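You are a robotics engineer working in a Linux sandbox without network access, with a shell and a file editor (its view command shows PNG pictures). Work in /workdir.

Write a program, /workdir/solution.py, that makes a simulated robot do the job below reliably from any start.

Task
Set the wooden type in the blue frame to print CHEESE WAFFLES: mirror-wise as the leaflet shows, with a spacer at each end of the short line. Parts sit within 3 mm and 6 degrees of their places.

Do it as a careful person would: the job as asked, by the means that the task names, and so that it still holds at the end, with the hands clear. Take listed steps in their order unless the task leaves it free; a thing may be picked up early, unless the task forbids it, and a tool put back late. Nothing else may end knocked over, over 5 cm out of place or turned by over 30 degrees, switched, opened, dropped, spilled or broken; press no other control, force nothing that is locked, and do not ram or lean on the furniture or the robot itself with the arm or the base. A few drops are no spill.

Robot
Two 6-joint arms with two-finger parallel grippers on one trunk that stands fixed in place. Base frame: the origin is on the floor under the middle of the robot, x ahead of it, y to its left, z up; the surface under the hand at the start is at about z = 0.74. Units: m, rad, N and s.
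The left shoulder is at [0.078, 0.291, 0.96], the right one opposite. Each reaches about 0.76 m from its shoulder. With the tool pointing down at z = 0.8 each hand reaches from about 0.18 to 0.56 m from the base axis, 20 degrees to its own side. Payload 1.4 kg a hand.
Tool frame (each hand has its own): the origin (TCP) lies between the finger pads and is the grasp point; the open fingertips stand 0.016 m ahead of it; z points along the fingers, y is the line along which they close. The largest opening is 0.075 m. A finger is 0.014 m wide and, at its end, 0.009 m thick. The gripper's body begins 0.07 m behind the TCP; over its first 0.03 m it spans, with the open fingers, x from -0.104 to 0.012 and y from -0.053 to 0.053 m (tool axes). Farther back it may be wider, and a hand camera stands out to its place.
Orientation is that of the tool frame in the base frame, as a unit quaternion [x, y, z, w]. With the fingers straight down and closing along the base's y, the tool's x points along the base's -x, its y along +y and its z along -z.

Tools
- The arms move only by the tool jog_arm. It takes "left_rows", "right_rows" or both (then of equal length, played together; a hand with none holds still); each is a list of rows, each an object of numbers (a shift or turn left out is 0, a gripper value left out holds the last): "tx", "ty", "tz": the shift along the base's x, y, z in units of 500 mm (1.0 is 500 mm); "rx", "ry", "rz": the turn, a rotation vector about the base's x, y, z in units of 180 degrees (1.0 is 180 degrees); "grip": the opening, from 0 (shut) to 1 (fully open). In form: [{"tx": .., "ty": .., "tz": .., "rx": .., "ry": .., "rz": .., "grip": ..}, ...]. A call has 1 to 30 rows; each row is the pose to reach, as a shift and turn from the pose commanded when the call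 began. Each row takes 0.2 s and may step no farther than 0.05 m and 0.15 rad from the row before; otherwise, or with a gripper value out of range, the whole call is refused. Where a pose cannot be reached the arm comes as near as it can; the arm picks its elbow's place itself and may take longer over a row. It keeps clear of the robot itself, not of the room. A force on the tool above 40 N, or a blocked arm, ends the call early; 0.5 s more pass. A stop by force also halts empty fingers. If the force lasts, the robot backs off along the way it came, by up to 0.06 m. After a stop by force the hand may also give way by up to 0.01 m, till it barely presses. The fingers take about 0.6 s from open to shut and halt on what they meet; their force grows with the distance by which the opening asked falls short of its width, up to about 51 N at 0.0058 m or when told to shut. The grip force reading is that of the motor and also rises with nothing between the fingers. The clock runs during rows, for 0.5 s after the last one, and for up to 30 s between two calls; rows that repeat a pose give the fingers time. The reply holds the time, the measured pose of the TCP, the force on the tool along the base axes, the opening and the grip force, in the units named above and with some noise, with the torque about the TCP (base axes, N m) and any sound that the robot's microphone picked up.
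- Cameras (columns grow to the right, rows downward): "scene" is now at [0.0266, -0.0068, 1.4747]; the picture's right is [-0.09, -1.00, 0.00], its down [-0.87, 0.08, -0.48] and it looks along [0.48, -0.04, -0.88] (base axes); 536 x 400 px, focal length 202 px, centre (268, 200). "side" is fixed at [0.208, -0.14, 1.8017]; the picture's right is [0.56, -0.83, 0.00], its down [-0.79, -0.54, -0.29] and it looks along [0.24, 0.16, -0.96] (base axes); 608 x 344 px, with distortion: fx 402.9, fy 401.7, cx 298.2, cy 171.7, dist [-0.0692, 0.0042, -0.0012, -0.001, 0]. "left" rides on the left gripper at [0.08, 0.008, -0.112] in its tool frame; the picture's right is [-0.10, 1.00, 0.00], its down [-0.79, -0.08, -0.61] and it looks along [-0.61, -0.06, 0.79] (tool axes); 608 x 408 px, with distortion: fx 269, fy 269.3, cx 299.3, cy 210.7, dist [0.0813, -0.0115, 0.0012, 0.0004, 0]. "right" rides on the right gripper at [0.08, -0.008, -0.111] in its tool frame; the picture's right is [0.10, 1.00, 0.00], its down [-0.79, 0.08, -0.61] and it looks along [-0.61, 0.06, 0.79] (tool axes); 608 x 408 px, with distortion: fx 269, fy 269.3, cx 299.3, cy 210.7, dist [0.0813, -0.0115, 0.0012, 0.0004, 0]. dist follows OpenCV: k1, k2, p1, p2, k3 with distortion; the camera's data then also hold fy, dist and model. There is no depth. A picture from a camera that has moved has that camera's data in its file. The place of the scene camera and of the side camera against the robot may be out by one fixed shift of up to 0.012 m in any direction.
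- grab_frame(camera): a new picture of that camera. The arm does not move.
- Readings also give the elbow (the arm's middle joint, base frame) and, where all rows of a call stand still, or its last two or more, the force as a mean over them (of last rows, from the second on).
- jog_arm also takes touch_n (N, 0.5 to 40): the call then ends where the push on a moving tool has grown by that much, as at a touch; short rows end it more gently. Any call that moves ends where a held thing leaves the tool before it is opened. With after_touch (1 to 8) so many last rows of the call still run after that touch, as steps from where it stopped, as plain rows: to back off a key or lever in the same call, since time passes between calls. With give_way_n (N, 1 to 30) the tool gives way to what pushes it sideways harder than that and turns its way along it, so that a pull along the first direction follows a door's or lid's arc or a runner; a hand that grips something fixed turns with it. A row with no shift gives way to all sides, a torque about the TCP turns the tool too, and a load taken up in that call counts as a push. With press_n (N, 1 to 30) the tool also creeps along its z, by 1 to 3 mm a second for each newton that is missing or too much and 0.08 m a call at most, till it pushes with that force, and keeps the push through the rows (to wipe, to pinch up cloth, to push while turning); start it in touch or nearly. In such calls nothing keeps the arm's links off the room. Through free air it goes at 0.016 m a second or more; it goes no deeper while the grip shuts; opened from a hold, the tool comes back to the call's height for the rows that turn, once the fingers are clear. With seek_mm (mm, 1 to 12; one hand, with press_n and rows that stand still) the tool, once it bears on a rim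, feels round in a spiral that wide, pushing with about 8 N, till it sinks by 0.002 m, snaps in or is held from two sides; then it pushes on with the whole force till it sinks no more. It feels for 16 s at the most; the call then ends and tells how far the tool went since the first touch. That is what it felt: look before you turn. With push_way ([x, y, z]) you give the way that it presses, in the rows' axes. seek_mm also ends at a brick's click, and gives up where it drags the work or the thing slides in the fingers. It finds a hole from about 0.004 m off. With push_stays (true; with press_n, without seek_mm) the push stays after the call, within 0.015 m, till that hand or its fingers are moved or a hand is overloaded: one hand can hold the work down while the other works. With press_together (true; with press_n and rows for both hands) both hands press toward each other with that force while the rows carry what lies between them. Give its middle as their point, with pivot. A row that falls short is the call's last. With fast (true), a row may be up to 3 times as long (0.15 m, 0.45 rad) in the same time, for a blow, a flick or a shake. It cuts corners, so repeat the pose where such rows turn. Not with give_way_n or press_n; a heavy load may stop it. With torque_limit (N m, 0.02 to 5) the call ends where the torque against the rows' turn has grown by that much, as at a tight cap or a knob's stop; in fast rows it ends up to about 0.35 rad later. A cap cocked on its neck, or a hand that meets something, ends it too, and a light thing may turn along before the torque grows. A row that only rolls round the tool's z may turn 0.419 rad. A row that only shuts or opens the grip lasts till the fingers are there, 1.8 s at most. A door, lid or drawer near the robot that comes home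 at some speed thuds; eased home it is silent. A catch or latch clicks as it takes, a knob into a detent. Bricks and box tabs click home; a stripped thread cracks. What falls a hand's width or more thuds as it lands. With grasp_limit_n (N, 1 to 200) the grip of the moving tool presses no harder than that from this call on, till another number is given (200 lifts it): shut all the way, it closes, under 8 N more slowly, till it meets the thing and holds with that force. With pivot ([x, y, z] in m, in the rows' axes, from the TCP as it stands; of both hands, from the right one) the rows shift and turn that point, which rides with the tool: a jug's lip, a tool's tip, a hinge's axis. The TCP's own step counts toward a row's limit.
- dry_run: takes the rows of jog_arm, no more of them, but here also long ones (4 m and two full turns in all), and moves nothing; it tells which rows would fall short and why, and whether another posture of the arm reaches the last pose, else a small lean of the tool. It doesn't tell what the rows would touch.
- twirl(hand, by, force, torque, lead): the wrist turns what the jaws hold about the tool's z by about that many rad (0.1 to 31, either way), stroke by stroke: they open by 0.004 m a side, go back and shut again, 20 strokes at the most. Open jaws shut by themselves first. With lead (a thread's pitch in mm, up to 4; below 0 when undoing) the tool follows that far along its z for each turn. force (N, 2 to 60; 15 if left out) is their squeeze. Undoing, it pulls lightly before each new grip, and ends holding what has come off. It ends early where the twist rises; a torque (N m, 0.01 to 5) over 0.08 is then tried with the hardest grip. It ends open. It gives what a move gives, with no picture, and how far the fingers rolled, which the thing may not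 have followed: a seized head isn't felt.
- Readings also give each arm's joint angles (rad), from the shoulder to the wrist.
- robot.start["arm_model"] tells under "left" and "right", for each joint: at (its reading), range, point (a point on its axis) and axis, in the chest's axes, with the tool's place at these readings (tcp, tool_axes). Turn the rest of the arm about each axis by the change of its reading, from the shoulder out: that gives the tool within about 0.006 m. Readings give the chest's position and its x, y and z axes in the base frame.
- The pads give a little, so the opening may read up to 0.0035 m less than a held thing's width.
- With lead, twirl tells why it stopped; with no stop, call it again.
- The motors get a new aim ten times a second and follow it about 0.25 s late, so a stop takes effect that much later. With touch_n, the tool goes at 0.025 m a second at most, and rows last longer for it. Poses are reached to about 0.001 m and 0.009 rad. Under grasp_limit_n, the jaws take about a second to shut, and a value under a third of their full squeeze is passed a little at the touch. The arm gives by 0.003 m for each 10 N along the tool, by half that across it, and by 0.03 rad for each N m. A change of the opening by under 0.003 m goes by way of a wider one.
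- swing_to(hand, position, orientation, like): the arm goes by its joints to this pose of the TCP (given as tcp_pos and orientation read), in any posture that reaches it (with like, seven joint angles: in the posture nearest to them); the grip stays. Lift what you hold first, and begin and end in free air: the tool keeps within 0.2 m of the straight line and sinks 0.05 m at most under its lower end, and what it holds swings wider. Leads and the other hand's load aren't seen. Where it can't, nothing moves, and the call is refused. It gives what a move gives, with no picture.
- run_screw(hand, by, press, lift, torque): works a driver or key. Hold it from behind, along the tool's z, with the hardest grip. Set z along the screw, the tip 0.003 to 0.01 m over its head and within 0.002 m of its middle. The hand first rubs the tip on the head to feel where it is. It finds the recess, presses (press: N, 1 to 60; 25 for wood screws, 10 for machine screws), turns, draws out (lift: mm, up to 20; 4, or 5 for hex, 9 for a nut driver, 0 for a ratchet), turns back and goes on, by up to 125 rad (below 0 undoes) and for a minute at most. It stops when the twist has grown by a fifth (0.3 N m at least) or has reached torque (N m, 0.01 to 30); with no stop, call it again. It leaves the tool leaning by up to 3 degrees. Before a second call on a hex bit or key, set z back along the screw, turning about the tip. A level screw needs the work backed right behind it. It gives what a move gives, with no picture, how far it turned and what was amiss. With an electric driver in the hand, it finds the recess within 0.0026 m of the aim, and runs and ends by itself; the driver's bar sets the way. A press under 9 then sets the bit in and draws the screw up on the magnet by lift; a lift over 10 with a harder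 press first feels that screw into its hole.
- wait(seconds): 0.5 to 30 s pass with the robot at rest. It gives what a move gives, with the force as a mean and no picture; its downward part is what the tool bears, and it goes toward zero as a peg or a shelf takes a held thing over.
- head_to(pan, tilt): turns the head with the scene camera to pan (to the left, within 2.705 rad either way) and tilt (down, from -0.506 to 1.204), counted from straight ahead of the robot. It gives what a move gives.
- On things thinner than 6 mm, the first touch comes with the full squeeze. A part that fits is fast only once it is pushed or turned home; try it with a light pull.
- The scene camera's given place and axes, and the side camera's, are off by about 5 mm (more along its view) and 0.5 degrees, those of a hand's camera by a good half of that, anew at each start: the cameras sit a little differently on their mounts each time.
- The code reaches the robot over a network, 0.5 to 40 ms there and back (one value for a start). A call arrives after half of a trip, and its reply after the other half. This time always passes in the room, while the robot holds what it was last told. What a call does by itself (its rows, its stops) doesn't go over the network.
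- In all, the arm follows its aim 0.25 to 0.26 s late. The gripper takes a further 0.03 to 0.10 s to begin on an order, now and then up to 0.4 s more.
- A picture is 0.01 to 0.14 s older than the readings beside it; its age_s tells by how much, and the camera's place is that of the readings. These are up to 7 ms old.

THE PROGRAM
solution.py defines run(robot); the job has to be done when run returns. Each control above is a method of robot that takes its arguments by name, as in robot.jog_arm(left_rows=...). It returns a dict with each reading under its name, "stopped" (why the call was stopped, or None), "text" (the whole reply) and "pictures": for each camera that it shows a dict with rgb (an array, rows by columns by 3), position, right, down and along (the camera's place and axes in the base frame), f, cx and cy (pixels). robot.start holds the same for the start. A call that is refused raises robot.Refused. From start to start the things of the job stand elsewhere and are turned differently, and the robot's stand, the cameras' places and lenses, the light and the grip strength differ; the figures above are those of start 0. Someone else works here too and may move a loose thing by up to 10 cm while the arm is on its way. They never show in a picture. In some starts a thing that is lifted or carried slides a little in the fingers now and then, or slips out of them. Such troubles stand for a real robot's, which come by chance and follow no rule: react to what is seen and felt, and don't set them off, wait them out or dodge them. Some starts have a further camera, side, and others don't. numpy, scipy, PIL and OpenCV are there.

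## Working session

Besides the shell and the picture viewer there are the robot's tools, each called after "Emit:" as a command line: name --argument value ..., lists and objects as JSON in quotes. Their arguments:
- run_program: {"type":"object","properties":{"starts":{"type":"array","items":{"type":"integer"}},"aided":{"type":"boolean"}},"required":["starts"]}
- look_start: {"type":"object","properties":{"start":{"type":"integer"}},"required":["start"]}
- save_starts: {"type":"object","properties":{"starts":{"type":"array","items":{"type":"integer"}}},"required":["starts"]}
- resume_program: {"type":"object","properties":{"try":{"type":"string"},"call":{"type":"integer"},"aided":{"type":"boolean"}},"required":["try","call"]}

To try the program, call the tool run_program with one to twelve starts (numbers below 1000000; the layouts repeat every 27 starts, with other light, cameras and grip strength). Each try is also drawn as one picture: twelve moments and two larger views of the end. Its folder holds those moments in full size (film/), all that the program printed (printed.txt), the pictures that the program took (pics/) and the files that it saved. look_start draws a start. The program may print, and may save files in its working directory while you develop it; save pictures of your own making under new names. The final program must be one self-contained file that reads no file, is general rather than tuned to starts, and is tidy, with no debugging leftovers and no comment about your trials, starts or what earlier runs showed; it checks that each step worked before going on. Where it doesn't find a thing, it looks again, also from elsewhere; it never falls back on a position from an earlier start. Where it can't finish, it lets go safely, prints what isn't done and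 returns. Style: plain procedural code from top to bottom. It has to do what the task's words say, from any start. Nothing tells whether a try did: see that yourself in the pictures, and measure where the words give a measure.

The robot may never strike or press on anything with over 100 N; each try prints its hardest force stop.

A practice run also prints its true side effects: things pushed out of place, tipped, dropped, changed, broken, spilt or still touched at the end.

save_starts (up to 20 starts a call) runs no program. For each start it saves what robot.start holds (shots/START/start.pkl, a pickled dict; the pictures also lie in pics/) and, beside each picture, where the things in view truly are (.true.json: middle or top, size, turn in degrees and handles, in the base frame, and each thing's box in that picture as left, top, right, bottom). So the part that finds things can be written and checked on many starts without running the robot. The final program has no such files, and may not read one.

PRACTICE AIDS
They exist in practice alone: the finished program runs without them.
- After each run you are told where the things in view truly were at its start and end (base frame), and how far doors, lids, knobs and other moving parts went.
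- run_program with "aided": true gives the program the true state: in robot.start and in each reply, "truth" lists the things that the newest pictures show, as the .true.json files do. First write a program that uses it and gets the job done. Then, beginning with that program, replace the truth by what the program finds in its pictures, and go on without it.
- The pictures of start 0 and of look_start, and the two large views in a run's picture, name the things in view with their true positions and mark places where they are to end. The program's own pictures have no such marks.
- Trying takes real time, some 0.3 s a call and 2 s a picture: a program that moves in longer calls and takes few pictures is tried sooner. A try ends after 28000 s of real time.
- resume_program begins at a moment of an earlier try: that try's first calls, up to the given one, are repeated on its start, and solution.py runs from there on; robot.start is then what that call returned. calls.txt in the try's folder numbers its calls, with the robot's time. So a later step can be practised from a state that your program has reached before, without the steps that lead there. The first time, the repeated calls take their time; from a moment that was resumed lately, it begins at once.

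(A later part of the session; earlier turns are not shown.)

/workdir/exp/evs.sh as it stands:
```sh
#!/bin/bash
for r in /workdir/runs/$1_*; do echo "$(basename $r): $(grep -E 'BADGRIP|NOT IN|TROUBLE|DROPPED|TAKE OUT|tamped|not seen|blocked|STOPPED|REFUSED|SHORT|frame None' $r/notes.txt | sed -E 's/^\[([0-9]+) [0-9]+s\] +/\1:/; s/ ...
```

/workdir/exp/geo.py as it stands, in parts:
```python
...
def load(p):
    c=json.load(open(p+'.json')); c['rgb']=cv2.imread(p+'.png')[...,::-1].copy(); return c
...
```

```bash
cd /workdir; exp/evs.sh 036; ls runs/036_start718; python3 exp/z48.py 036 2>&1 | tail -20; grep -h "pressed" runs/036_*/notes.txt | awk '{print $4}' | sort | uniq -c; grep -h "let go" runs/036_*/notes.txt | head -5
```

```text
036_start704: 
036_start707: 302:BADGRIP;505:SHORT row 4 ;509:blocked ;509:BADGRIP;526:SHORT row 10 ;
036_start712: 
036_start714: 315:NOT IN;558:frame None;567:NOT IN;570:frame None;
036_start717: 
036_start718: 
036_start720: 154:not seen E ;253:not seen _ ;
036_start723: 
036_start727: 403:not seen W ;509:frame None;
036_start734: 298:BADGRIP;309:not seen _ ;496:SHORT row 5 ;497:SHORT row 1 ;500:blocked ;500:BADGRIP;
036_start745: 73:not seen _ ;76:not seen _ ;
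036_start761: 468:SHORT row 5 ;472:blocked ;472:BADGRIP;487:SHORT row 10 ;488:SHORT row 2 ;493:SHORT row 2 ;
calls.txt
film
film.png
log.pkl
notes.txt
pics
printed.txt
solution.py
Traceback (most recent call last):
  File "/workdir/exp/z48.py", line 20, in <module>
    print(ctx,len(S),'relax dz',P(A[:,2]),'dxy',P(np.hypot(*A[:,:2].T)),'\n    then dz',P(B[:,2]),'dxy',P(np.hypot(*B[:,:2].T)))
                                  ~^^^^^
IndexError: too many indices for array: array is 1-dimensional, but 2 were indexed
     80 2
[97 171s]   let go [-0.1  0.1 -0.5  0.1  0.1 -0. ]
[114 203s]   let go [-0.5 -0.  -0.2 -0.1  1.2  0. ]
[136 245s]   let go [ 0. -0.  0. -0. -0.  0.]
[159 289s]   let go [ 0. -0.  0. -0. -0.  0.]
[183 335s]   let go [-0.  -0.7  0.  -1.5 -1.3 -1. ]
```

```bash
cd /workdir; python3 - <<'E'
import json,glob,os
for s in range(27):
    fs=sorted(glob.glob(f'shots/{s}/pics/*scene*.true.json'))+sorted(glob.glob(f'shots/{s}/*.true.json'))
    if not fs: print(s,'none'); continue
    t=json.load(open(fs[0]))
    if s==0: print(json.dumps(t)[:900])
    things=t if isinstance(t,list) else t.get('things',t)
    for th in things:
        if 'frame' in th.get('name',''): print(s, {k:v for k,v in th.items() if k!='box'})
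E
cat src/50_frame.py | sed -n 90,196p
```

```text
{"time_s": 0.0, "things": [{"name": "type frame", "centre": [0.381, -0.034, 0.751], "size": [0.188, 0.116, 0.022], "yaw": 95.0, "tilt": 0, "foot_top_z": [0.74, 0.762], "box": [240, 190, 291, 225]}, {"name": "letter c block", "centre": [0.538, -0.233, 0.752], "size": [0.022, 0.028, 0.023], "yaw": 70.0, "tilt": 0, "foot_top_z": [0.74, 0.763]}, {"name": "letter h block", "centre": [0.544, -0.376, 0.752], "size": [0.022, 0.028, 0.023], "yaw": -35.0, "tilt": 0, "foot_top_z": [0.74, 0.763], "box": [334, 164, 343, 173]}, {"name": "letter e block", "centre": [0.28, 0.204, 0.752], "size": [0.022, 0.028, 0.023], "yaw": 179.0, "tilt": 0, "foot_top_z": [0.74, 0.763], "box": [199, 232, 209, 240]}, {"name": "letter e block", "centre": [0.375, -0.265, 0.757], "size": [0.022, 0.028, 0.023], "yaw": 109.0, "tilt": 0, "foot_top_z": [0.745, 0.768], "box": [318, 198, 327, 208]}, {"name": "letter s block", "c
0 {'name': 'type frame', 'centre': [0.381, -0.034, 0.751], 'size': [0.188, 0.116, 0.022], 'yaw': 95.0, 'tilt': 0, 'foot_top_z': [0.74, 0.762]}
1 {'name': 'type frame', 'centre': [0.438, -0.107, 0.751], 'size': [0.188, 0.116, 0.022], 'yaw': -91.0, 'tilt': 0, 'foot_top_z': [0.74, 0.762]}
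2 {'name': 'type frame', 'centre': [0.329, -0.045, 0.751], 'size': [0.188, 0.116, 0.022], 'yaw': -92.0, 'tilt': 0, 'foot_top_z': [0.74, 0.762]}
3 {'name': 'type frame', 'centre': [0.45, -0.114, 0.751], 'size': [0.188, 0.116, 0.022], 'yaw': -89.0, 'tilt': 0, 'foot_top_z': [0.74, 0.762]}
4 {'name': 'type frame', 'centre': [0.425, -0.01, 0.751], 'size': [0.188, 0.116, 0.022], 'yaw': 12.0, 'tilt': 0, 'foot_top_z': [0.74, 0.762]}
5 {'name': 'type frame', 'centre': [0.317, 0.001, 0.751], 'size': [0.188, 0.116, 0.022], 'yaw': -55.0, 'tilt': 0, 'foot_top_z': [0.74, 0.762]}
6 {'name': 'type frame', 'centre': [0.373, 0.027, 0.751], 'size': [0.188, 0.116, 0.022], 'yaw': -126.0, 'tilt': 0, 'foot_top_z': [0.74, 0.762]}
7 {'name': 'type frame', 'centre': [0.384, -0.079, 0.751], 'size': [0.188, 0.116, 0.022], 'yaw': -90.0, 'tilt': 0, 'foot_top_z': [0.74, 0.762]}
8 {'name': 'type frame', 'centre': [0.338, 0.05, 0.751], 'size': [0.188, 0.116, 0.022], 'yaw': -90.0, 'tilt': 0, 'foot_top_z': [0.74, 0.762]}
9 {'name': 'type frame', 'centre': [0.486, -0.06, 0.751], 'size': [0.188, 0.116, 0.022], 'yaw': -87.0, 'tilt': 0, 'foot_top_z': [0.74, 0.762]}
10 {'name': 'type frame', 'centre': [0.447, -0.088, 0.751], 'size': [0.188, 0.116, 0.022], 'yaw': -97.0, 'tilt': 0, 'foot_top_z': [0.74, 0.762]}
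11 {'name': 'type frame', 'centre': [0.385, -0.118, 0.751], 'size': [0.188, 0.116, 0.022], 'yaw': -86.0, 'tilt': 0, 'foot_top_z': [0.74, 0.762]}
12 {'name': 'type frame', 'centre': [0.505, 0.029, 0.751], 'size': [0.188, 0.116, 0.022], 'yaw': -102.0, 'tilt': 0, 'foot_top_z': [0.74, 0.762]}
13 {'name': 'type frame', 'centre': [0.438, 0.039, 0.751], 'size': [0.188, 0.116, 0.022], 'yaw': -91.0, 'tilt': 0, 'foot_top_z': [0.74, 0.762]}
14 {'name': 'type frame', 'centre': [0.432, -0.151, 0.751], 'size': [0.188, 0.116, 0.022], 'yaw': -92.0, 'tilt': 0, 'foot_top_z': [0.74, 0.762]}
15 {'name': 'type frame', 'centre': [0.511, -0.112, 0.751], 'size': [0.188, 0.116, 0.022], 'yaw': -93.0, 'tilt': 0, 'foot_top_z': [0.74, 0.762]}
16 {'name': 'type frame', 'centre': [0.322, -0.088, 0.751], 'size': [0.188, 0.116, 0.022], 'yaw': 30.0, 'tilt': 0, 'foot_top_z': [0.74, 0.762]}
17 {'name': 'type frame', 'centre': [0.362, -0.188, 0.751], 'size': [0.188, 0.116, 0.022], 'yaw': 82.0, 'tilt': 0, 'foot_top_z': [0.74, 0.762]}
18 {'name': 'type frame', 'centre': [0.338, 0.05, 0.751], 'size': [0.188, 0.116, 0.022], 'yaw': -90.0, 'tilt': 0, 'foot_top_z': [0.74, 0.762]}
19 {'name': 'type frame', 'centre': [0.436, -0.164, 0.751], 'size': [0.188, 0.116, 0.022], 'yaw': -89.0, 'tilt': 0, 'foot_top_z': [0.74, 0.762]}
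20 {'name': 'type frame', 'centre': [0.402, -0.005, 0.751], 'size': [0.188, 0.116, 0.022], 'yaw': 95.0, 'tilt': 0, 'foot_top_z': [0.74, 0.762]}
21 {'name': 'type frame', 'centre': [0.399, -0.106, 0.751], 'size': [0.188, 0.116, 0.022], 'yaw': -91.0, 'tilt': 0, 'foot_top_z': [0.74, 0.762]}
22 {'name': 'type frame', 'centre': [0.503, -0.127, 0.751], 'size': [0.188, 0.116, 0.022], 'yaw': -66.0, 'tilt': 0, 'foot_top_z': [0.74, 0.762]}
23 {'name': 'type frame', 'centre': [0.388, -0.15, 0.751], 'size': [0.188, 0.116, 0.022], 'yaw': -90.0, 'tilt': 0, 'foot_top_z': [0.74, 0.762]}
24 {'name': 'type frame', 'centre': [0.45, -0.137, 0.751], 'size': [0.188, 0.116, 0.022], 'yaw': -151.0, 'tilt': 0, 'foot_top_z': [0.74, 0.762]}
25 {'name': 'type frame', 'centre': [0.338, -0.15, 0.751], 'size': [0.188, 0.116, 0.022], 'yaw': -90.0, 'tilt': 0, 'foot_top_z': [0.74, 0.762]}
26 {'name': 'type frame', 'centre': [0.393, -0.01, 0.751], 'size': [0.188, 0.116, 0.022], 'yaw': -90.0, 'tilt': 0, 'foot_top_z': [0.74, 0.762]}
    return True


def viewpoint(arm, point, height, yaw, pitch, roll=0.0):
    """The tool pose whose camera, at this height over a point, sees it clear of the fingers."""
    camera = pointing_down(yaw, pitch, roll) @ arm["mount"]
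    ray = camera[:3, :3] @ (0, -0.36, 1)
    camera[:3, 3] = point + ray * height / ray[2]
    return camera @ inv(arm["mount"])


def bearing(arm, point):
    return np.arctan2(point[1] - 0.3 * arm["side"], point[0] - 0.06)


def vantages(robot, job, arm, aims, points, margin):
    """Free tool poses over the aims, and for each of them which of the points its camera sees well."""
    yaws = (-1.75, -1.3, -0.6, 0, 0.6, 1.3, 1.75)
    stances = list(itertools.product((0.3, 0.24), yaws, (0.3, 0.05, -0.2), (-0.35, 0, 0.35)))
    poses = np.array([viewpoint(arm, aim, height, bearing(arm, aim) + yaw, pitch, roll)
                      for aim in aims for height, yaw, pitch, roll in stances])
    poses = poses[allowed(job, arm, poses, margin, 0.08) & (poses[:, 2, 3] > RIM + 0.04 + margin)]
    if not len(poses):
        return poses, np.zeros((0, len(points)), bool)
    pic = hand_picture(arm, robot.start["pictures"][arm["name"]], FULL_GAP)
    free = cv2.erode(pic["free"], np.ones((25, 25), np.uint8), borderValue=0)
    cameras = poses @ arm["mount"]
    rays = points - cameras[:, None, :3, 3]
    length = np.linalg.norm(rays, axis=-1)
    in_view = sample(free, pixels(pic, rays @ cameras[:, :3, :3])) > 0.99
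    return poses, in_view & (length < 0.4) & (-rays[..., 2] > 0.68 * length)


def frame_views(robot, job, arm):
    """Pictures of the frame from postures that differ from one another in every joint."""
    aims = job["frame"][:3, 3] + plane((-0.12, -0.06, 0), arm["side"] * np.array((0, 0.06, 0.12)), 0).reshape(-1, 3)
    poses, seen = vantages(robot, job, arm, aims, apply(job["frame"], SLOT_EDGES[::8, :3]), 0.035)
    share = seen.mean(1)
    postures = inverse(arm["side"], poses[share >= min(0.9, share.max(initial=0) - 0.15)])
    chosen, views, pics = list(postures[:1]), [], []
    while len(chosen) < min(8, len(postures)):
        unlike = np.linalg.norm((postures[:, None] - chosen) * (2, 2, 1.5, 1.5, 1.5, 0.7), axis=2).min(1)
        chosen.append(postures[unlike.argmax()])
    for posture in sorted(chosen, key=lambda q: q[5]):
        if go(robot, job, arm, forward(arm["side"], posture), FULL_GAP):
            pics.append(look(robot, job, arm))
            guess = match_frame(pics[-1], job["frame"], 0.12, 0.3)[1]
            fit = fit_frame(pics[-1], guess, [0.03] * 3 + [0.1] * 3, (14, 9, 6, 4, 3, 3))
            if fit:
                views.append(dict(arm=arm, motors=arm["motors"], play=arm["play"], frame=fit["pose"]))
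    return views, pics


def fit_fingers(arm, pics):
    """Corrects the camera's place on the hand from where the open fingers show."""
    finger = edge_points(FINGER[1:7], 0.0025, 0.002) + (0, FULL_GAP / 2, 0, 0, 0, 0)
    edges = np.r_[finger, finger * (1, -1, 1, -1, 1, -1)]
    dark = -np.mean([np.minimum(pic["rgb"].mean(2), 110) for pic in pics], 0)
    whole = dict(pics[0], free=np.ones_like(dark))
    fit = fit_edges(whole, dark, inv(arm["mount"]), edges, [0.004] * 3 + [0.001] * 3, (12, 12, 8, 5, 3, 3))
    if fit and fit["share"] > 0.6:
        arm["mount"] = inv(fit["pose"])


def fit_arms(job, views):
    """Finds each arm's joint offsets and sag, and the frame's pose, from the views of the frame."""
    def corrected(arm, x):
        x = x[:15] if arm["side"] > 0 else x[15:30]
        tips = shift(0, 0, TIP)
        return dict(arm, offset=x[:6], sag=SAG + x[6:12],
                    mount=tips @ twist(np.r_[0, 0, 0, x[12:]]) @ inv(tips) @ arm["mount"])

    def misses(x):
        frame = job["frame"] @ twist(np.r_[x[30:33], 0, 0, x[33]])
        rows = []
        for view in views:
            arm = dict(corrected(view["arm"], x), motors=view["motors"], play=view["play"])
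            rows.append(untwist(inv(frame) @ tool_pose(arm) @ arm["mount"] @ view["frame"]))
        return np.array(rows) / (0.001, 0.001, 0.001, 0.004, 0.004, 0.003)

    spread = np.r_[np.tile([0.04] * 6 + [0.008] * 6 + [0.005] * 3, 2), 0.008, 0.007, 0.001, 0.007]
    x = least_squares(lambda x: np.r_[misses(x).ravel(), x / spread], np.zeros(34), x_scale=spread,
                      loss="soft_l1", f_scale=2).x
    note("worst", np.abs(misses(x)).max(1).round(1))
    job["frame"] = job["frame"] @ twist(np.r_[x[30:32], 0, 0, 0, x[33]])
    for arm in job["arms"]:
        arm.update(corrected(arm, x))


def calibrate(robot, job):
    """Measures both arms against the frame, and moves the map of the room to agree with them."""
    views = []
    for arm in job["arms"]:
        own, pics = frame_views(robot, job, arm)
        if len(own) < 4:
            return False
        fit_fingers(arm, pics)
        views += own
    first = job["frame"]
    fit_arms(job, views)
    if apart(job["frame"], first) < 0.045:
        error, sideways = job["frame"] @ inv(first), job["frame"][1, 3] - first[1, 3]
        job.update(leaflet=error @ job["leaflet"], wall=job["wall"] + sideways, left=job["left"] + sideways,
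                   trays=[(error @ pose, half) for pose, half in job["trays"]])
    note("calibrated", len(views), job["frame"][:3, 3], [(a["offset"] * 1e3).round(1) for a in job["arms"]])
    return True
```

View /workdir/runs/036_start718/film.png

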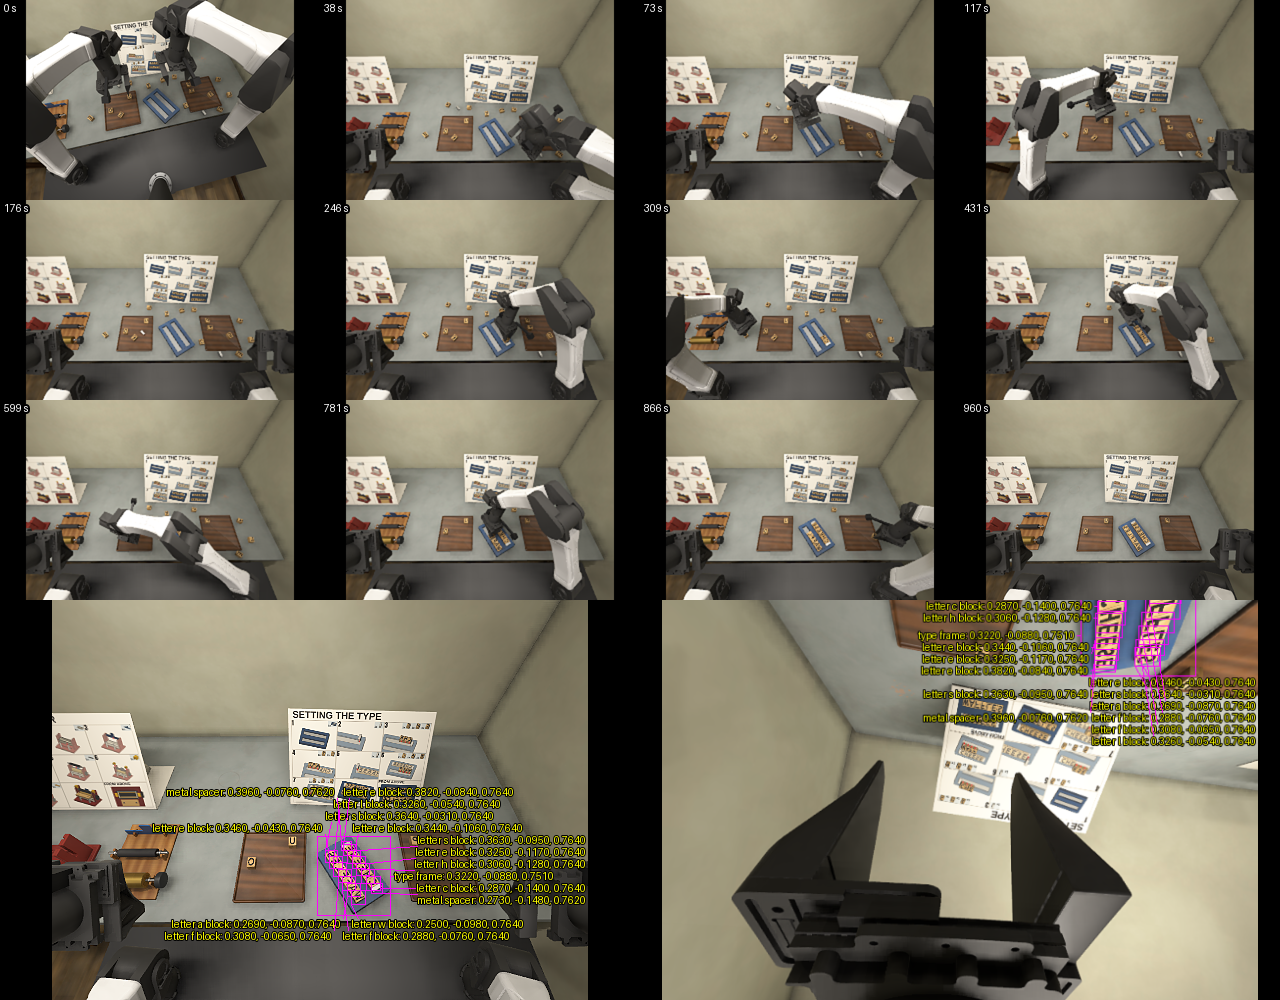

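```bash
cd /workdir; cat runs/036_start707/notes.txt | sed -n '/^\[28[0-9] /,/^\[33[0-9] /p' | cut -c1-200; echo ....; sed -n '/^\[49[0-9] /,/^\[56[0-9] /p' runs/036_start707/notes.txt | cut -c1-220
```

```text
[281 505s] PLAN _ left True 0.3802 [0. 0.] 0.3802 [0.4327 0.0125]
[285 513s]   pinpoint 0.87 [-0. -1. -3. 80.]
[287 516s]   pinpoint 0.88 [  0.   0.  -3. -80.]
[287 516s]   feel 0.0 2.4325
[288 519s]    settle [-2.6 -0.6  0.3 -2.1  6.9 -0.7]
[289 520s]    settle [-2.3  1.2  0.3  0.1  2.4  1.3]
[290 521s]    settle [ 1.3 -1.1  5.6 -4.1 -5.5  1.3]
[291 522s]    settle [ 1.4 -1.1  4.  -5.9 -8.2 -1.7]
[292 524s]    settle [ 2.  -1.5  6.  -5.7 -8.  -1.3]
[293 525s]    settle [-0.9  0.5  1.8 -1.5 -1.7 -1.3]
[294 526s]    low [-0.4  0.1  0.7  0.9  1.8 -1.3]
[295 527s]    low [-0.5  0.2 -2.5  0.9  1.7 -1.3]
[296 528s]   FLOOR 3.6 [-0.5  0.2 -8.   0.9  1.7 -1.3]
[298 531s]    settle [-0.4 -0.2 -0.9  0.9  1.7 -0.7]
[299 532s]    settle [-0.7  0.1 -0.9  1.5  2.8 -0.7]
[302 536s]   gripped 0.0 [-1.1  0.3 -0.9  1.9  3.3 -0.7]
[302 536s] BADGRIP
[308 543s] PLAN _ left True 0.8594 [-16.   0.] 0.5094 [0.4325 0.0118]
[311 545s]   pinpoint 0.85 [   2.   15.   -3. -200.]
[313 548s]   pinpoint 0.82 [-0. -1. -3. -0.]
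[313 548s] PLAN _ right True 1.0798 [-24.   0.] 0.5994 [0.4346 0.0272]
[317 560s]   pinpoint 0.82 [-1. -1. -3. -0.]
[319 562s]   pinpoint 0.79 [  2.  -1.  -3. -40.]
[319 562s]   feel 0.0 1.3007
[320 566s]    settle [-1.9 -1.2 -6.4 -7.3  3.  -2.3]
[321 567s]    settle [-1.5 -1.  -3.3 -5.1  3.6 -2. ]
[322 568s]    settle [-1.7 -0.2 -1.3 -0.6  3.2  3.6]
[323 570s]    settle [-2.  -1.  -2.9 -3.9  4.4  1.4]
[324 571s]    settle [-1.9 -0.9 -1.5 -3.3  3.7  1.4]
[325 572s]    low [-1.6 -0.7 -1.4 -1.8  2.1  1.4]
[326 573s]   FLOOR 7.4 [-1.6 -0.7 -6.9 -1.8  2.1  1.4]
[328 576s]    settle [-1.5 -0.9 -0.2 -6.4  3.4  4.3]
[329 577s]    settle [ 0.6 -0.2 -0.2 -3.9  1.4  1. ]
[332 582s]   gripped 26.9 [ 0.6 -0.2 -0.2 -3.9  1.4  1. ]
....
[490 860s]   held 0.95 [ -2.5  -0.5  -2.3 -10.4 -12.7  26.2]
[490 860s]   frame [-0.7  0.5 -0.5 -1.8 -0.3 -0.9]
[491 863s]    edge -3.7 0.8 6.4
[492 865s]    edge -4.3 -3.0 -9.4
[493 867s]    edge -4.3 -0.1 -10.1
[494 871s]    edge -3.6 0.9 -11.5
[495 873s]    edge -3.6 -1.5 -13.8
[496 875s]    edge 1.6 -0.3 -12.1
[497 877s]    edge 0.5 -1.0 -12.5
[498 878s]   let go [-0.3 -0.4 -0.3 -0.9  0.7 -0. ]
[501 882s]   in place L 0.93 0.2 0.2
[501 882s] PLAN E right True 3.4265 [-24.   0.] 0.294 [ 0.224  -0.2579]
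[504 886s]   pinpoint 0.84 [ -2.  -0.  -2. -17.]
[505 888s] SHORT row 4 (row 4: the arm would meet the robot's body; short by 0.006 m and 0.0 rad)
[509 892s]   blocked [  7.7   0.6 -58.7   2.2 -34.4   6.9]
[509 892s]   gripped 40.6 [  7.7   0.6 -58.7   2.2 -34.4   6.9]
[509 892s] BADGRIP
[514 898s] PLAN E right False 4.0912 [0. 0.] 0.4725 [ 0.2219 -0.2588]
[517 906s]   pinpoint 0.91 [ 1. -4. -4. -8.]
[518 908s]    settle [ 2.2  1.1  0.1 -3.2 -8.2 11.1]
[519 910s]    settle [  2.9   0.3   0.8   2.2 -10.5   1. ]
[520 911s]    settle [-3.2 -0.5 -1.4 -2.9 10.6  1. ]
[521 912s]    settle [ 1.7  0.4 -0.8  2.2 -6.9  1.1]
[524 916s]   gripped 26.9 [ 1.1  0.4 -0.9  2.3 -5.7  1.1]
[526 921s] SHORT row 10 (row 10: the arm would meet the robot's body; short by 0.001 m and 0.052 rad)
[534 932s]    pressed 2 [ 2.3 -1.   1.6 -9.1 -8.  -0.4]
[534 932s]   put [ 2.3 -1.   1.6 -9.1 -8.  -0.4] [ 0.2966 -0.2396  0.745 ]
[535 933s]   let go [-0. -0. -0. -0.  0.  0.]
[537 936s] PLAN E right True 0.64 [-24.   0.] 0.294 [ 0.2941 -0.2384]
[540 942s]   pinpoint 0.93 [ 3. -2. -5. 21.]
[541 945s]    settle [ 0.5  0.2  0.1  1.6 -2.2 -1.3]
[542 946s]    settle [-1.3 -0.5 -0.8 -0.5  3.  -1.3]
[545 950s]   gripped 26.7 [-1.3 -0.5 -0.9 -0.6  3.2 -1.3]
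[549 959s]   held 0.9 [ 0.9 -0.2  0.6 -0.4 -4.3 -0.7]
[549 959s]   frame [ 0.5  0.3 -0.3  3.7  1.4  1. ]
[550 962s]    edge -2.5 -0.4 6.1
[551 964s]    edge -3.0 -3.2 -10.5
[552 966s]    edge -3.1 -1.2 -11.0
[553 970s]    edge -3.0 0.2 -13.2
[554 972s]    edge -3.7 -0.5 -13.4
[555 975s]    edge 0.7 0.4 -13.1
[556 976s]    edge -1.9 -0.8 -13.5
[557 977s]   let go [ 0.1 -0.4 -0.5 -2.2 -0.8 -0.3]
[560 981s]   in place E 0.9 0.6 0.6
```

```bash
cd /workdir; sed -n '/^\[25[0-9] /,/^\[281 /p' runs/036_start707/notes.txt | cut -c1-200; echo ....; sed -n '/^\[25[0-9] /,/^\[33[0-9] /p' runs/036_start734/notes.txt | cut -c1-200;  echo ....; sed -n '/^\[25[0-9] /,/^\[31[0-9] /p' runs/036_start761/notes.txt | cut -c1-200; cat exp/z21.py
```

```text
[250 451s]    edge -6.2 1.0 -11.5
[251 453s]    edge -5.1 0.2 -11.7
[252 456s]    edge 1.9 -0.6 -11.2
[253 457s]    edge 0.3 -0.7 -11.3
[254 458s]   let go [ 0.  -0.  -0.3 -0.6 -0.6 -0. ]
[257 462s]   in place E 0.93 -0.8 0.2
[257 462s] PLAN _ right False 1.6855 [-11.   0.] 0.24 [ 0.2845 -0.196 ]
[261 473s]   pinpoint 0.94 [ 1.  4. -3. -0.]
[263 476s]   pinpoint 0.97 [-2. -0. -3. -0.]
[263 476s]   feel 0.3298 0.4367
[264 479s]    settle [-0.6  0.7  2.2  4.3 -6.8  0.3]
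[265 480s]    settle [-0.7 -0.1  0.8  1.6 -1.1  3.6]
[266 481s]    low [ 0.7  0.6  1.1  1.5 -1.1  1.2]
[267 482s]    low [-1.3 -0.5 -1.1 -1.5  4.8  1.2]
[268 484s]   FLOOR 1.4 [-1.4 -0.5 -6.1 -1.5  4.8  1.2]
[270 486s]    settle [-2.7 -0.6 -1.1 -4.9 10.9 -3.6]
[271 488s]    settle [ 1.1 -0.2  0.9  1.3 -0.7  1.6]
[274 492s]   gripped 9.9 [ 1.1 -0.2  0.9  1.3 -0.6  1.6]
[278 501s]    pressed 2 [ 1.1  0.2 -1.1  2.  -3.1 -0.9]
[278 501s]   put [ 1.1  0.2 -1.1  2.  -3.1 -0.9] [0.4339 0.0127 0.74  ]
[279 502s]   let go [ 0.8  0.7 -0.1  2.8 -3.3  0. ]
[281 505s] PLAN _ left True 0.3802 [0. 0.] 0.3802 [0.4327 0.0125]
....
[250 444s]   held 0.9 [ 0.5  0.1 -1.3 11.1  7.7 -1.9]
[250 444s]   frame [ 1.5  1.1 -0.3  0.4  0.5  1.5]
[251 447s]    edge -6.7 -2.9 5.5
[252 450s]    edge -5.6 -2.9 -7.4
[253 451s]    edge -5.9 0.4 -6.2
[254 455s]    edge -6.2 1.6 -9.8
[255 457s]    edge -6.6 0.7 -11.3
[256 460s]    edge 2.8 1.0 -10.4
[257 461s]    edge 2.3 0.5 -10.9
[258 462s]   let go [ 0. -0. -0. -0. -0.  0.]
[261 466s]   in place E 0.82 -0.8 0.2
[261 466s] PLAN _ right False 1.7213 [0. 0.] 0.0 [ 0.2828 -0.1957]
[265 478s]   pinpoint 0.94 [  4.   4.  -3. -40.]
[267 480s]   pinpoint 0.94 [-0. -0. -3. 80.]
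[267 480s]   feel 0.95 1.0575
[268 483s]    settle [ 1.3  2.5  2.8  7.3 -5.7 -3.1]
[269 485s]    settle [ 2.2  1.   0.9 -2.8 -6.4 -4. ]
[270 486s]    settle [ 1.7  1.8  0.8  5.5 -2.   1.3]
[273 490s]   gripped 27.1 [ 0.9  1.5  0.6  4.6 -0.3  1.3]
[277 498s]    pressed 2 [-0.4 -1.6  1.8 -4.3 -2.6 -6.6]
[277 498s]   put [-0.4 -1.6  1.8 -4.3 -2.6 -6.6] [ 0.2684 -0.1059  0.74  ]
[278 499s]   let go [-0.6 -0.7 -0.3 -1.6  1.4  0. ]
[280 501s] PLAN _ left True 0.3802 [0. 0.] 0.3802 [ 0.2687 -0.1042]
[284 509s]   pinpoint 0.85 [  0.  -6.  -3. -40.]
[286 512s]   pinpoint 0.82 [-0.  1. -3. -0.]
[286 512s]   feel 0.0 2.4325
[287 515s]    settle [-0.9 -0.3  1.2  1.1  5.8 -3.6]
[288 516s]    settle [-0.7  0.6  0.8  2.7  1.7  0.8]
[289 517s]    low [-0.2  0.   0.   0.8  0.8 -3.6]
[290 518s]    low [-0.3  0.2 -5.4  1.7  1.2 -3.6]
[291 520s]   FLOOR 6.6 [ -0.3   0.2 -10.9   1.7   1.2  -3.6]
[293 522s]    settle [ 1.6 -0.9  4.6 -5.5 -2.1 -1.2]
[294 523s]    settle [-0.2  0.2  0.7 -3.5 -1.2  4.8]
[295 525s]    settle [ 0.8 -1.3 -0.2 -6.  -2.4 -2.6]
[298 529s]   gripped 0.7 [ 0.9 -1.6 -0.3 -7.2 -3.  -2.6]
[298 529s] BADGRIP
[304 535s] PLAN _ left True 0.8594 [-16.   0.] 0.5094 [ 0.2688 -0.1107]
[307 538s]   pinpoint 0.7 [-11.  -7.  -3. 240.]
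[309 541s]   pinpoint 0.8 [ -5.   0.  -3. -80.]
[309 541s] not seen _ [ 0.2688 -0.1107  0.735 ]
[309 541s] PLAN _ right True 1.2057 [-24.   0.] 0.5994 [ 0.2571 -0.1111]
[313 553s]   pinpoint 0.96 [ -1.   4.  -3. 120.]
[315 555s]   pinpoint 0.95 [-0.  0. -3. -0.]
[315 555s]   feel 0.0 0.6857
[316 558s]    settle [-2.  -1.2  0.2 -3.   3.3  0.2]
[317 560s]    settle [-2.3 -1.6 -1.4 -3.8  2.7  4.2]
[318 561s]    settle [-1.4 -1.5 -1.  -2.7  2.1  0. ]
[319 562s]    low [ 0.3 -0.   0.   3.9 -5.  -1.8]
[320 563s]    low [ 0.6  0.2 -0.9  3.7 -5.9  1.3]
[321 564s]    low [ 0.5  0.1 -6.   3.6 -5.4  0. ]
[322 565s]   FLOOR 0.4 [  0.7  -0.2 -11.2  -1.6  -9.8   1.4]
[324 568s]    settle [-1.  -0.2 -0.1 -2.9  1.8 -0.9]
[325 570s]    settle [-1.4 -0.4 -0.9  2.6  1.2 -2. ]
[328 574s]   gripped 26.8 [-1.2 -1.3 -1.   1.4  2.5 -4.6]
[332 579s]   held 0.73 [ 0.4  0.  -0.1  4.5 -0.9 -9.8]
....
[250 439s]    edge -6.8 -4.0 4.4
[251 441s]    edge -4.4 -4.2 -8.4
[252 443s]    edge -4.8 -1.4 -8.8
[253 447s]    edge -5.9 0.8 -10.9
[254 448s]    edge -5.3 -0.2 -11.7
[255 451s]    edge 3.3 -0.3 -11.3
[256 453s]    edge 2.4 -0.5 -10.8
[257 454s]   let go [-0.1 -0.   0.  -0.   0.   1.4]
[260 459s]   in place E 0.88 -0.6 0.2
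[260 459s] PLAN _ right False 1.6759 [-11.   0.] 0.24 [ 0.2854 -0.1959]
[264 470s]   pinpoint 0.92 [-1.  4. -3. 40.]
[266 473s]   pinpoint 0.95 [ -1.   0.  -3. -40.]
[266 473s]   feel 0.185 0.4367
[267 476s]    settle [ 1.  -1.   0.4  1.6  2.8 -6.1]
[268 477s]    settle [ 1.1  0.4  0.6 -0.2 -6.  -2.8]
[269 478s]    low [ 0.4  0.  -0.3 -0.1  2.1  5.2]
[270 479s]    low [ 1.3  0.7 -0.9  3.6 -5.3  1.9]
[271 480s]    low [ 1.2  0.7 -5.9  3.6 -5.3  1.9]
[272 482s]   FLOOR 0.7 [  1.6   0.9 -11.    4.5  -7.1   1.9]
[274 484s]    settle [-1.8 -0.8 -1.6 -3.5  8.  -3.9]
[275 486s]    settle [ 1.   0.6  0.8  1.7 -2.  -1.6]
[278 491s]   gripped 9.8 [ 0.4  0.6  0.6  1.1 -1.  -0.6]
[282 500s]    pressed 2 [  4.2   5.4   1.8   7.5 -15.7   5. ]
[282 500s]   put [  4.2   5.4   1.8   7.5 -15.7   5. ] [0.4333 0.0125 0.74  ]
[283 501s]   let go [-0. -0. -0. -0.  0. -0.]
[285 504s] PLAN _ left True 0.3802 [0. 0.] 0.3802 [0.4287 0.0069]
[289 513s]   pinpoint 0.83 [ 3. -0. -3. 80.]
[291 515s]   pinpoint 0.84 [ -1.  -1.  -3. -80.]
[291 515s]   feel 0.0 2.4325
[292 518s]    settle [ 0.4 -1.6  2.9 -2.1 -2.6  1.9]
[293 519s]    settle [-2.5  1.7 -0.2  4.9  7.4 -4.1]
[294 520s]    settle [-0.8  0.4  1.2  1.5  2.6  0.3]
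[295 522s]    low [ 0.1 -0.2  2.1 -2.4 -3.1  0.3]
[296 523s]    low [-0.6  0.3 -3.1 -0.2  0.1  0.3]
[297 524s]   FLOOR 4.3 [-0.6  0.3 -8.6 -0.2  0.1  0.3]
[299 526s]    settle [-1.3  1.4  2.4  3.1  4.8 -5.1]
[300 528s]    settle [-0.7  0.9  0.9  3.2  5.1 -0.7]
[303 532s]   gripped 26.8 [-1.   1.1  0.6  3.9  6.  -0.7]
[307 538s]   held 0.66 [ -1.6   0.1  -0.5   4.2 166.2  35.8]
[307 538s]   frame [-0.8  0.5  0.2 -2.6  0.  -5.7]
[308 542s]    edge 2.2 -2.2 5.8
[309 544s]    edge -0.2 -3.1 -7.3
[310 546s]    edge 0.6 -0.0 -7.4
from dv import *
D=load(sys.argv[1]); T=[]
for c in map(int,sys.argv[2:]):
    im=rawpic(D,c)['rgb'].copy(); cv2.putText(im,str(c),(4,14),0,.5,(255,255,0)); T.append(im)
sheet(T,2)
```

```bash
cd /workdir/exp; cat dv.py | head -60; python3 z21.py ../runs/036_start707 285 287 311 313; cp ../view/a.png ../view/b.png; python3 z21.py ../runs/036_start734 284 286 307 313
```

```text
import pickle,glob,sys,os,json,time
import numpy as np
np.set_printoptions(precision=2,suppress=True,linewidth=220,legacy='1.25')
def note(*a): pass
def keep(*a,**k): pass
exec(''.join(open(f).read() for f in sorted(glob.glob('/workdir/src/[0-9]*.py'))))
TRUTH=pickle.load(open('/workdir/exp/truth.pkl','rb'))
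def load(run):
    D=pickle.load(open(f'/workdir/runs/{run}/log.pkl','rb')); D['run']=run; D['start_no']=int(run.split('start')[1])
    D['files']=sorted((f for f in glob.glob(f'/workdir/runs/{run}/pics/*.png') if not os.path.basename(f).startswith('000')),key=lambda f:int(os.path.basename(f).split('_')[0]))
    calls=[i+1 for i,e in enumerate(D['log']) if e[0]=='grab_frame']; D['file']=dict(zip(calls,D['files']))
    D['looks']=[k for k in D['kept'] if k['tag']=='look']; return D
def rawpic(D,call):
    p=list(D['log'][call-1][2]['pictures'].values())[0]; return dict(p,rgb=cv2.imread(D['file'][call])[...,::-1].copy())
def getpic(D,k):
    arm=k['arm']; pic=hand_picture(arm,rawpic(D,k['call']),arm['gap']); x,y=k['job']['frame'][:2,3]
    balance(pic, x + np.arange(-0.12, 0.24, 0.005), y + np.arange(-0.48, 0.48, 0.005)); return pic
def truth(D):
    return [('_' if 'spacer' in t['name'] else t['name'][7].upper(),level(*t['centre'][:2],.745 if t['centre'][2]>.7535 else .74,np.radians(t['yaw']))) for t in TRUTH[D['start_no']%27] if 'frame' not in t['name']]
def u8(a): return np.clip(a,0,255).astype(np.uint8)
def sheet(tiles,n,name='a',scale=1):
    tiles=[u8(t) for t in tiles]; tiles+=[0*tiles[0]]*(-len(tiles)%n)
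    im=np.vstack([np.hstack(tiles[i:i+n]) for i in range(0,len(tiles),n)])
    cv2.imwrite(f'/workdir/view/{name}.png',cv2.resize(im,None,fx=scale,fy=scale,interpolation=cv2.INTER_AREA if scale<1 else cv2.INTER_CUBIC)[...,::-1])
def outline(im,pic,kind,pose,col,z=1,org=(0,0)):
    c=(project(pic,apply(pose,SHAPES[kind]['corners']))-org+.5)*z-.5
    for f in FACES: cv2.polylines(im,[np.round(c[list(f)]*16).astype(np.int32)],True,col,1,cv2.LINE_AA,4)
def fit_tile(D,k,half=70,z=3,draw=True):
    pic=getpic(D,k); P=k['fit']['pose'] if k['fit'] else k['guess']; u=project(pic,apply(P,[0,0,.01])); org=np.round(u).astype(int)-half
    im=cv2.resize(u8(cv2.getRectSubPix(pic['rgb'],(2*half,2*half),tuple(org+half-.5))),None,fx=z,fy=z,interpolation=cv2.INTER_CUBIC)
    if draw: outline(im,pic,k['kind'],P,(0,255,0),z,org)
    cv2.putText(im,str(k['call']),(4,14),0,.5,(255,255,0)); return im
def fits(D): return [k for k in D['kept'] if k['tag']=='fit']
def moves(D):
    """per jog: side, commanded joint rows, motors before/after, call number"""
    cmd={}; mot={n:motor_angles(D['start'],n,s) for n,s in (('left',1),('right',-1))}; out=[]
    for i,(name,k,r) in enumerate(D['log']):
        if isinstance(r,str) or name=='grab_frame': continue
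        if name=='swing_to':
            P=shift(*k['position']); P[:3,:3]=Rotation.from_quat(k['orientation']).as_matrix(); cmd[k['hand']]=P
        if name=='jog_arm':
            n='left' if 'left_rows' in k else 'right'; s=1 if n=='left' else -1
            if cmd.get(n) is not None:
                Ps=[cmd[n]]
                for row in k[n+'_rows']:
                    P=twist([0,0,0]+[row[a]*np.pi for a in ('rx','ry','rz')])@cmd[n]; P[:3,3]=cmd[n][:3,3]+[row[a]*.5 for a in ('tx','ty','tz')]; Ps.append(P)
                cmd[n]=None if r['stopped'] else Ps[-1]
                if not r['stopped']: out.append(dict(call=i+1,side=s,cmd=inverse(s,np.array(Ps)),q0=mot[n],q1=motor_angles(r,n,s),force=np.array(r[n+'_force']),gap=r[n+'_finger_gap']))
        for n,s in (('left',1),('right',-1)):
            if n+'_joint angles' in r: mot[n]=motor_angles(r,n,s)
    return out
I=lambda a,s=1e3:' '.join(f'{x*s:4.1f}' for x in a)
def true_frame(D,like):
    f=[t for t in TRUTH[D['start_no']%27] if 'frame' in t['name']][0]; F=level(*f['centre'][:2],RIM,np.radians(f['yaw']))
    return F if F[:3,0]@like[:3,0]>0 else F@turn(2,np.pi)
def true_rel(D,k):
    """true offset of the part (nearest to the estimate) from its place, and tilt"""
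    T=[t for t in D['log'][k['call']-1][2].get('truth',[]) if 'frame' not in t['name']]
    if not T: return np.zeros(3)*np.nan,0
    F=true_frame(D,k['frame']); h=np.array((0,0,.0117 if k['kind']!='_' else .01))
```

```bash
cd /workdir/exp; python3 z21.py 036_start707 285 287 311 313; cp ../view/a.png ../view/b.png; python3 z21.py 036_start734 284 286 307 313
```

```text
(no output)
```

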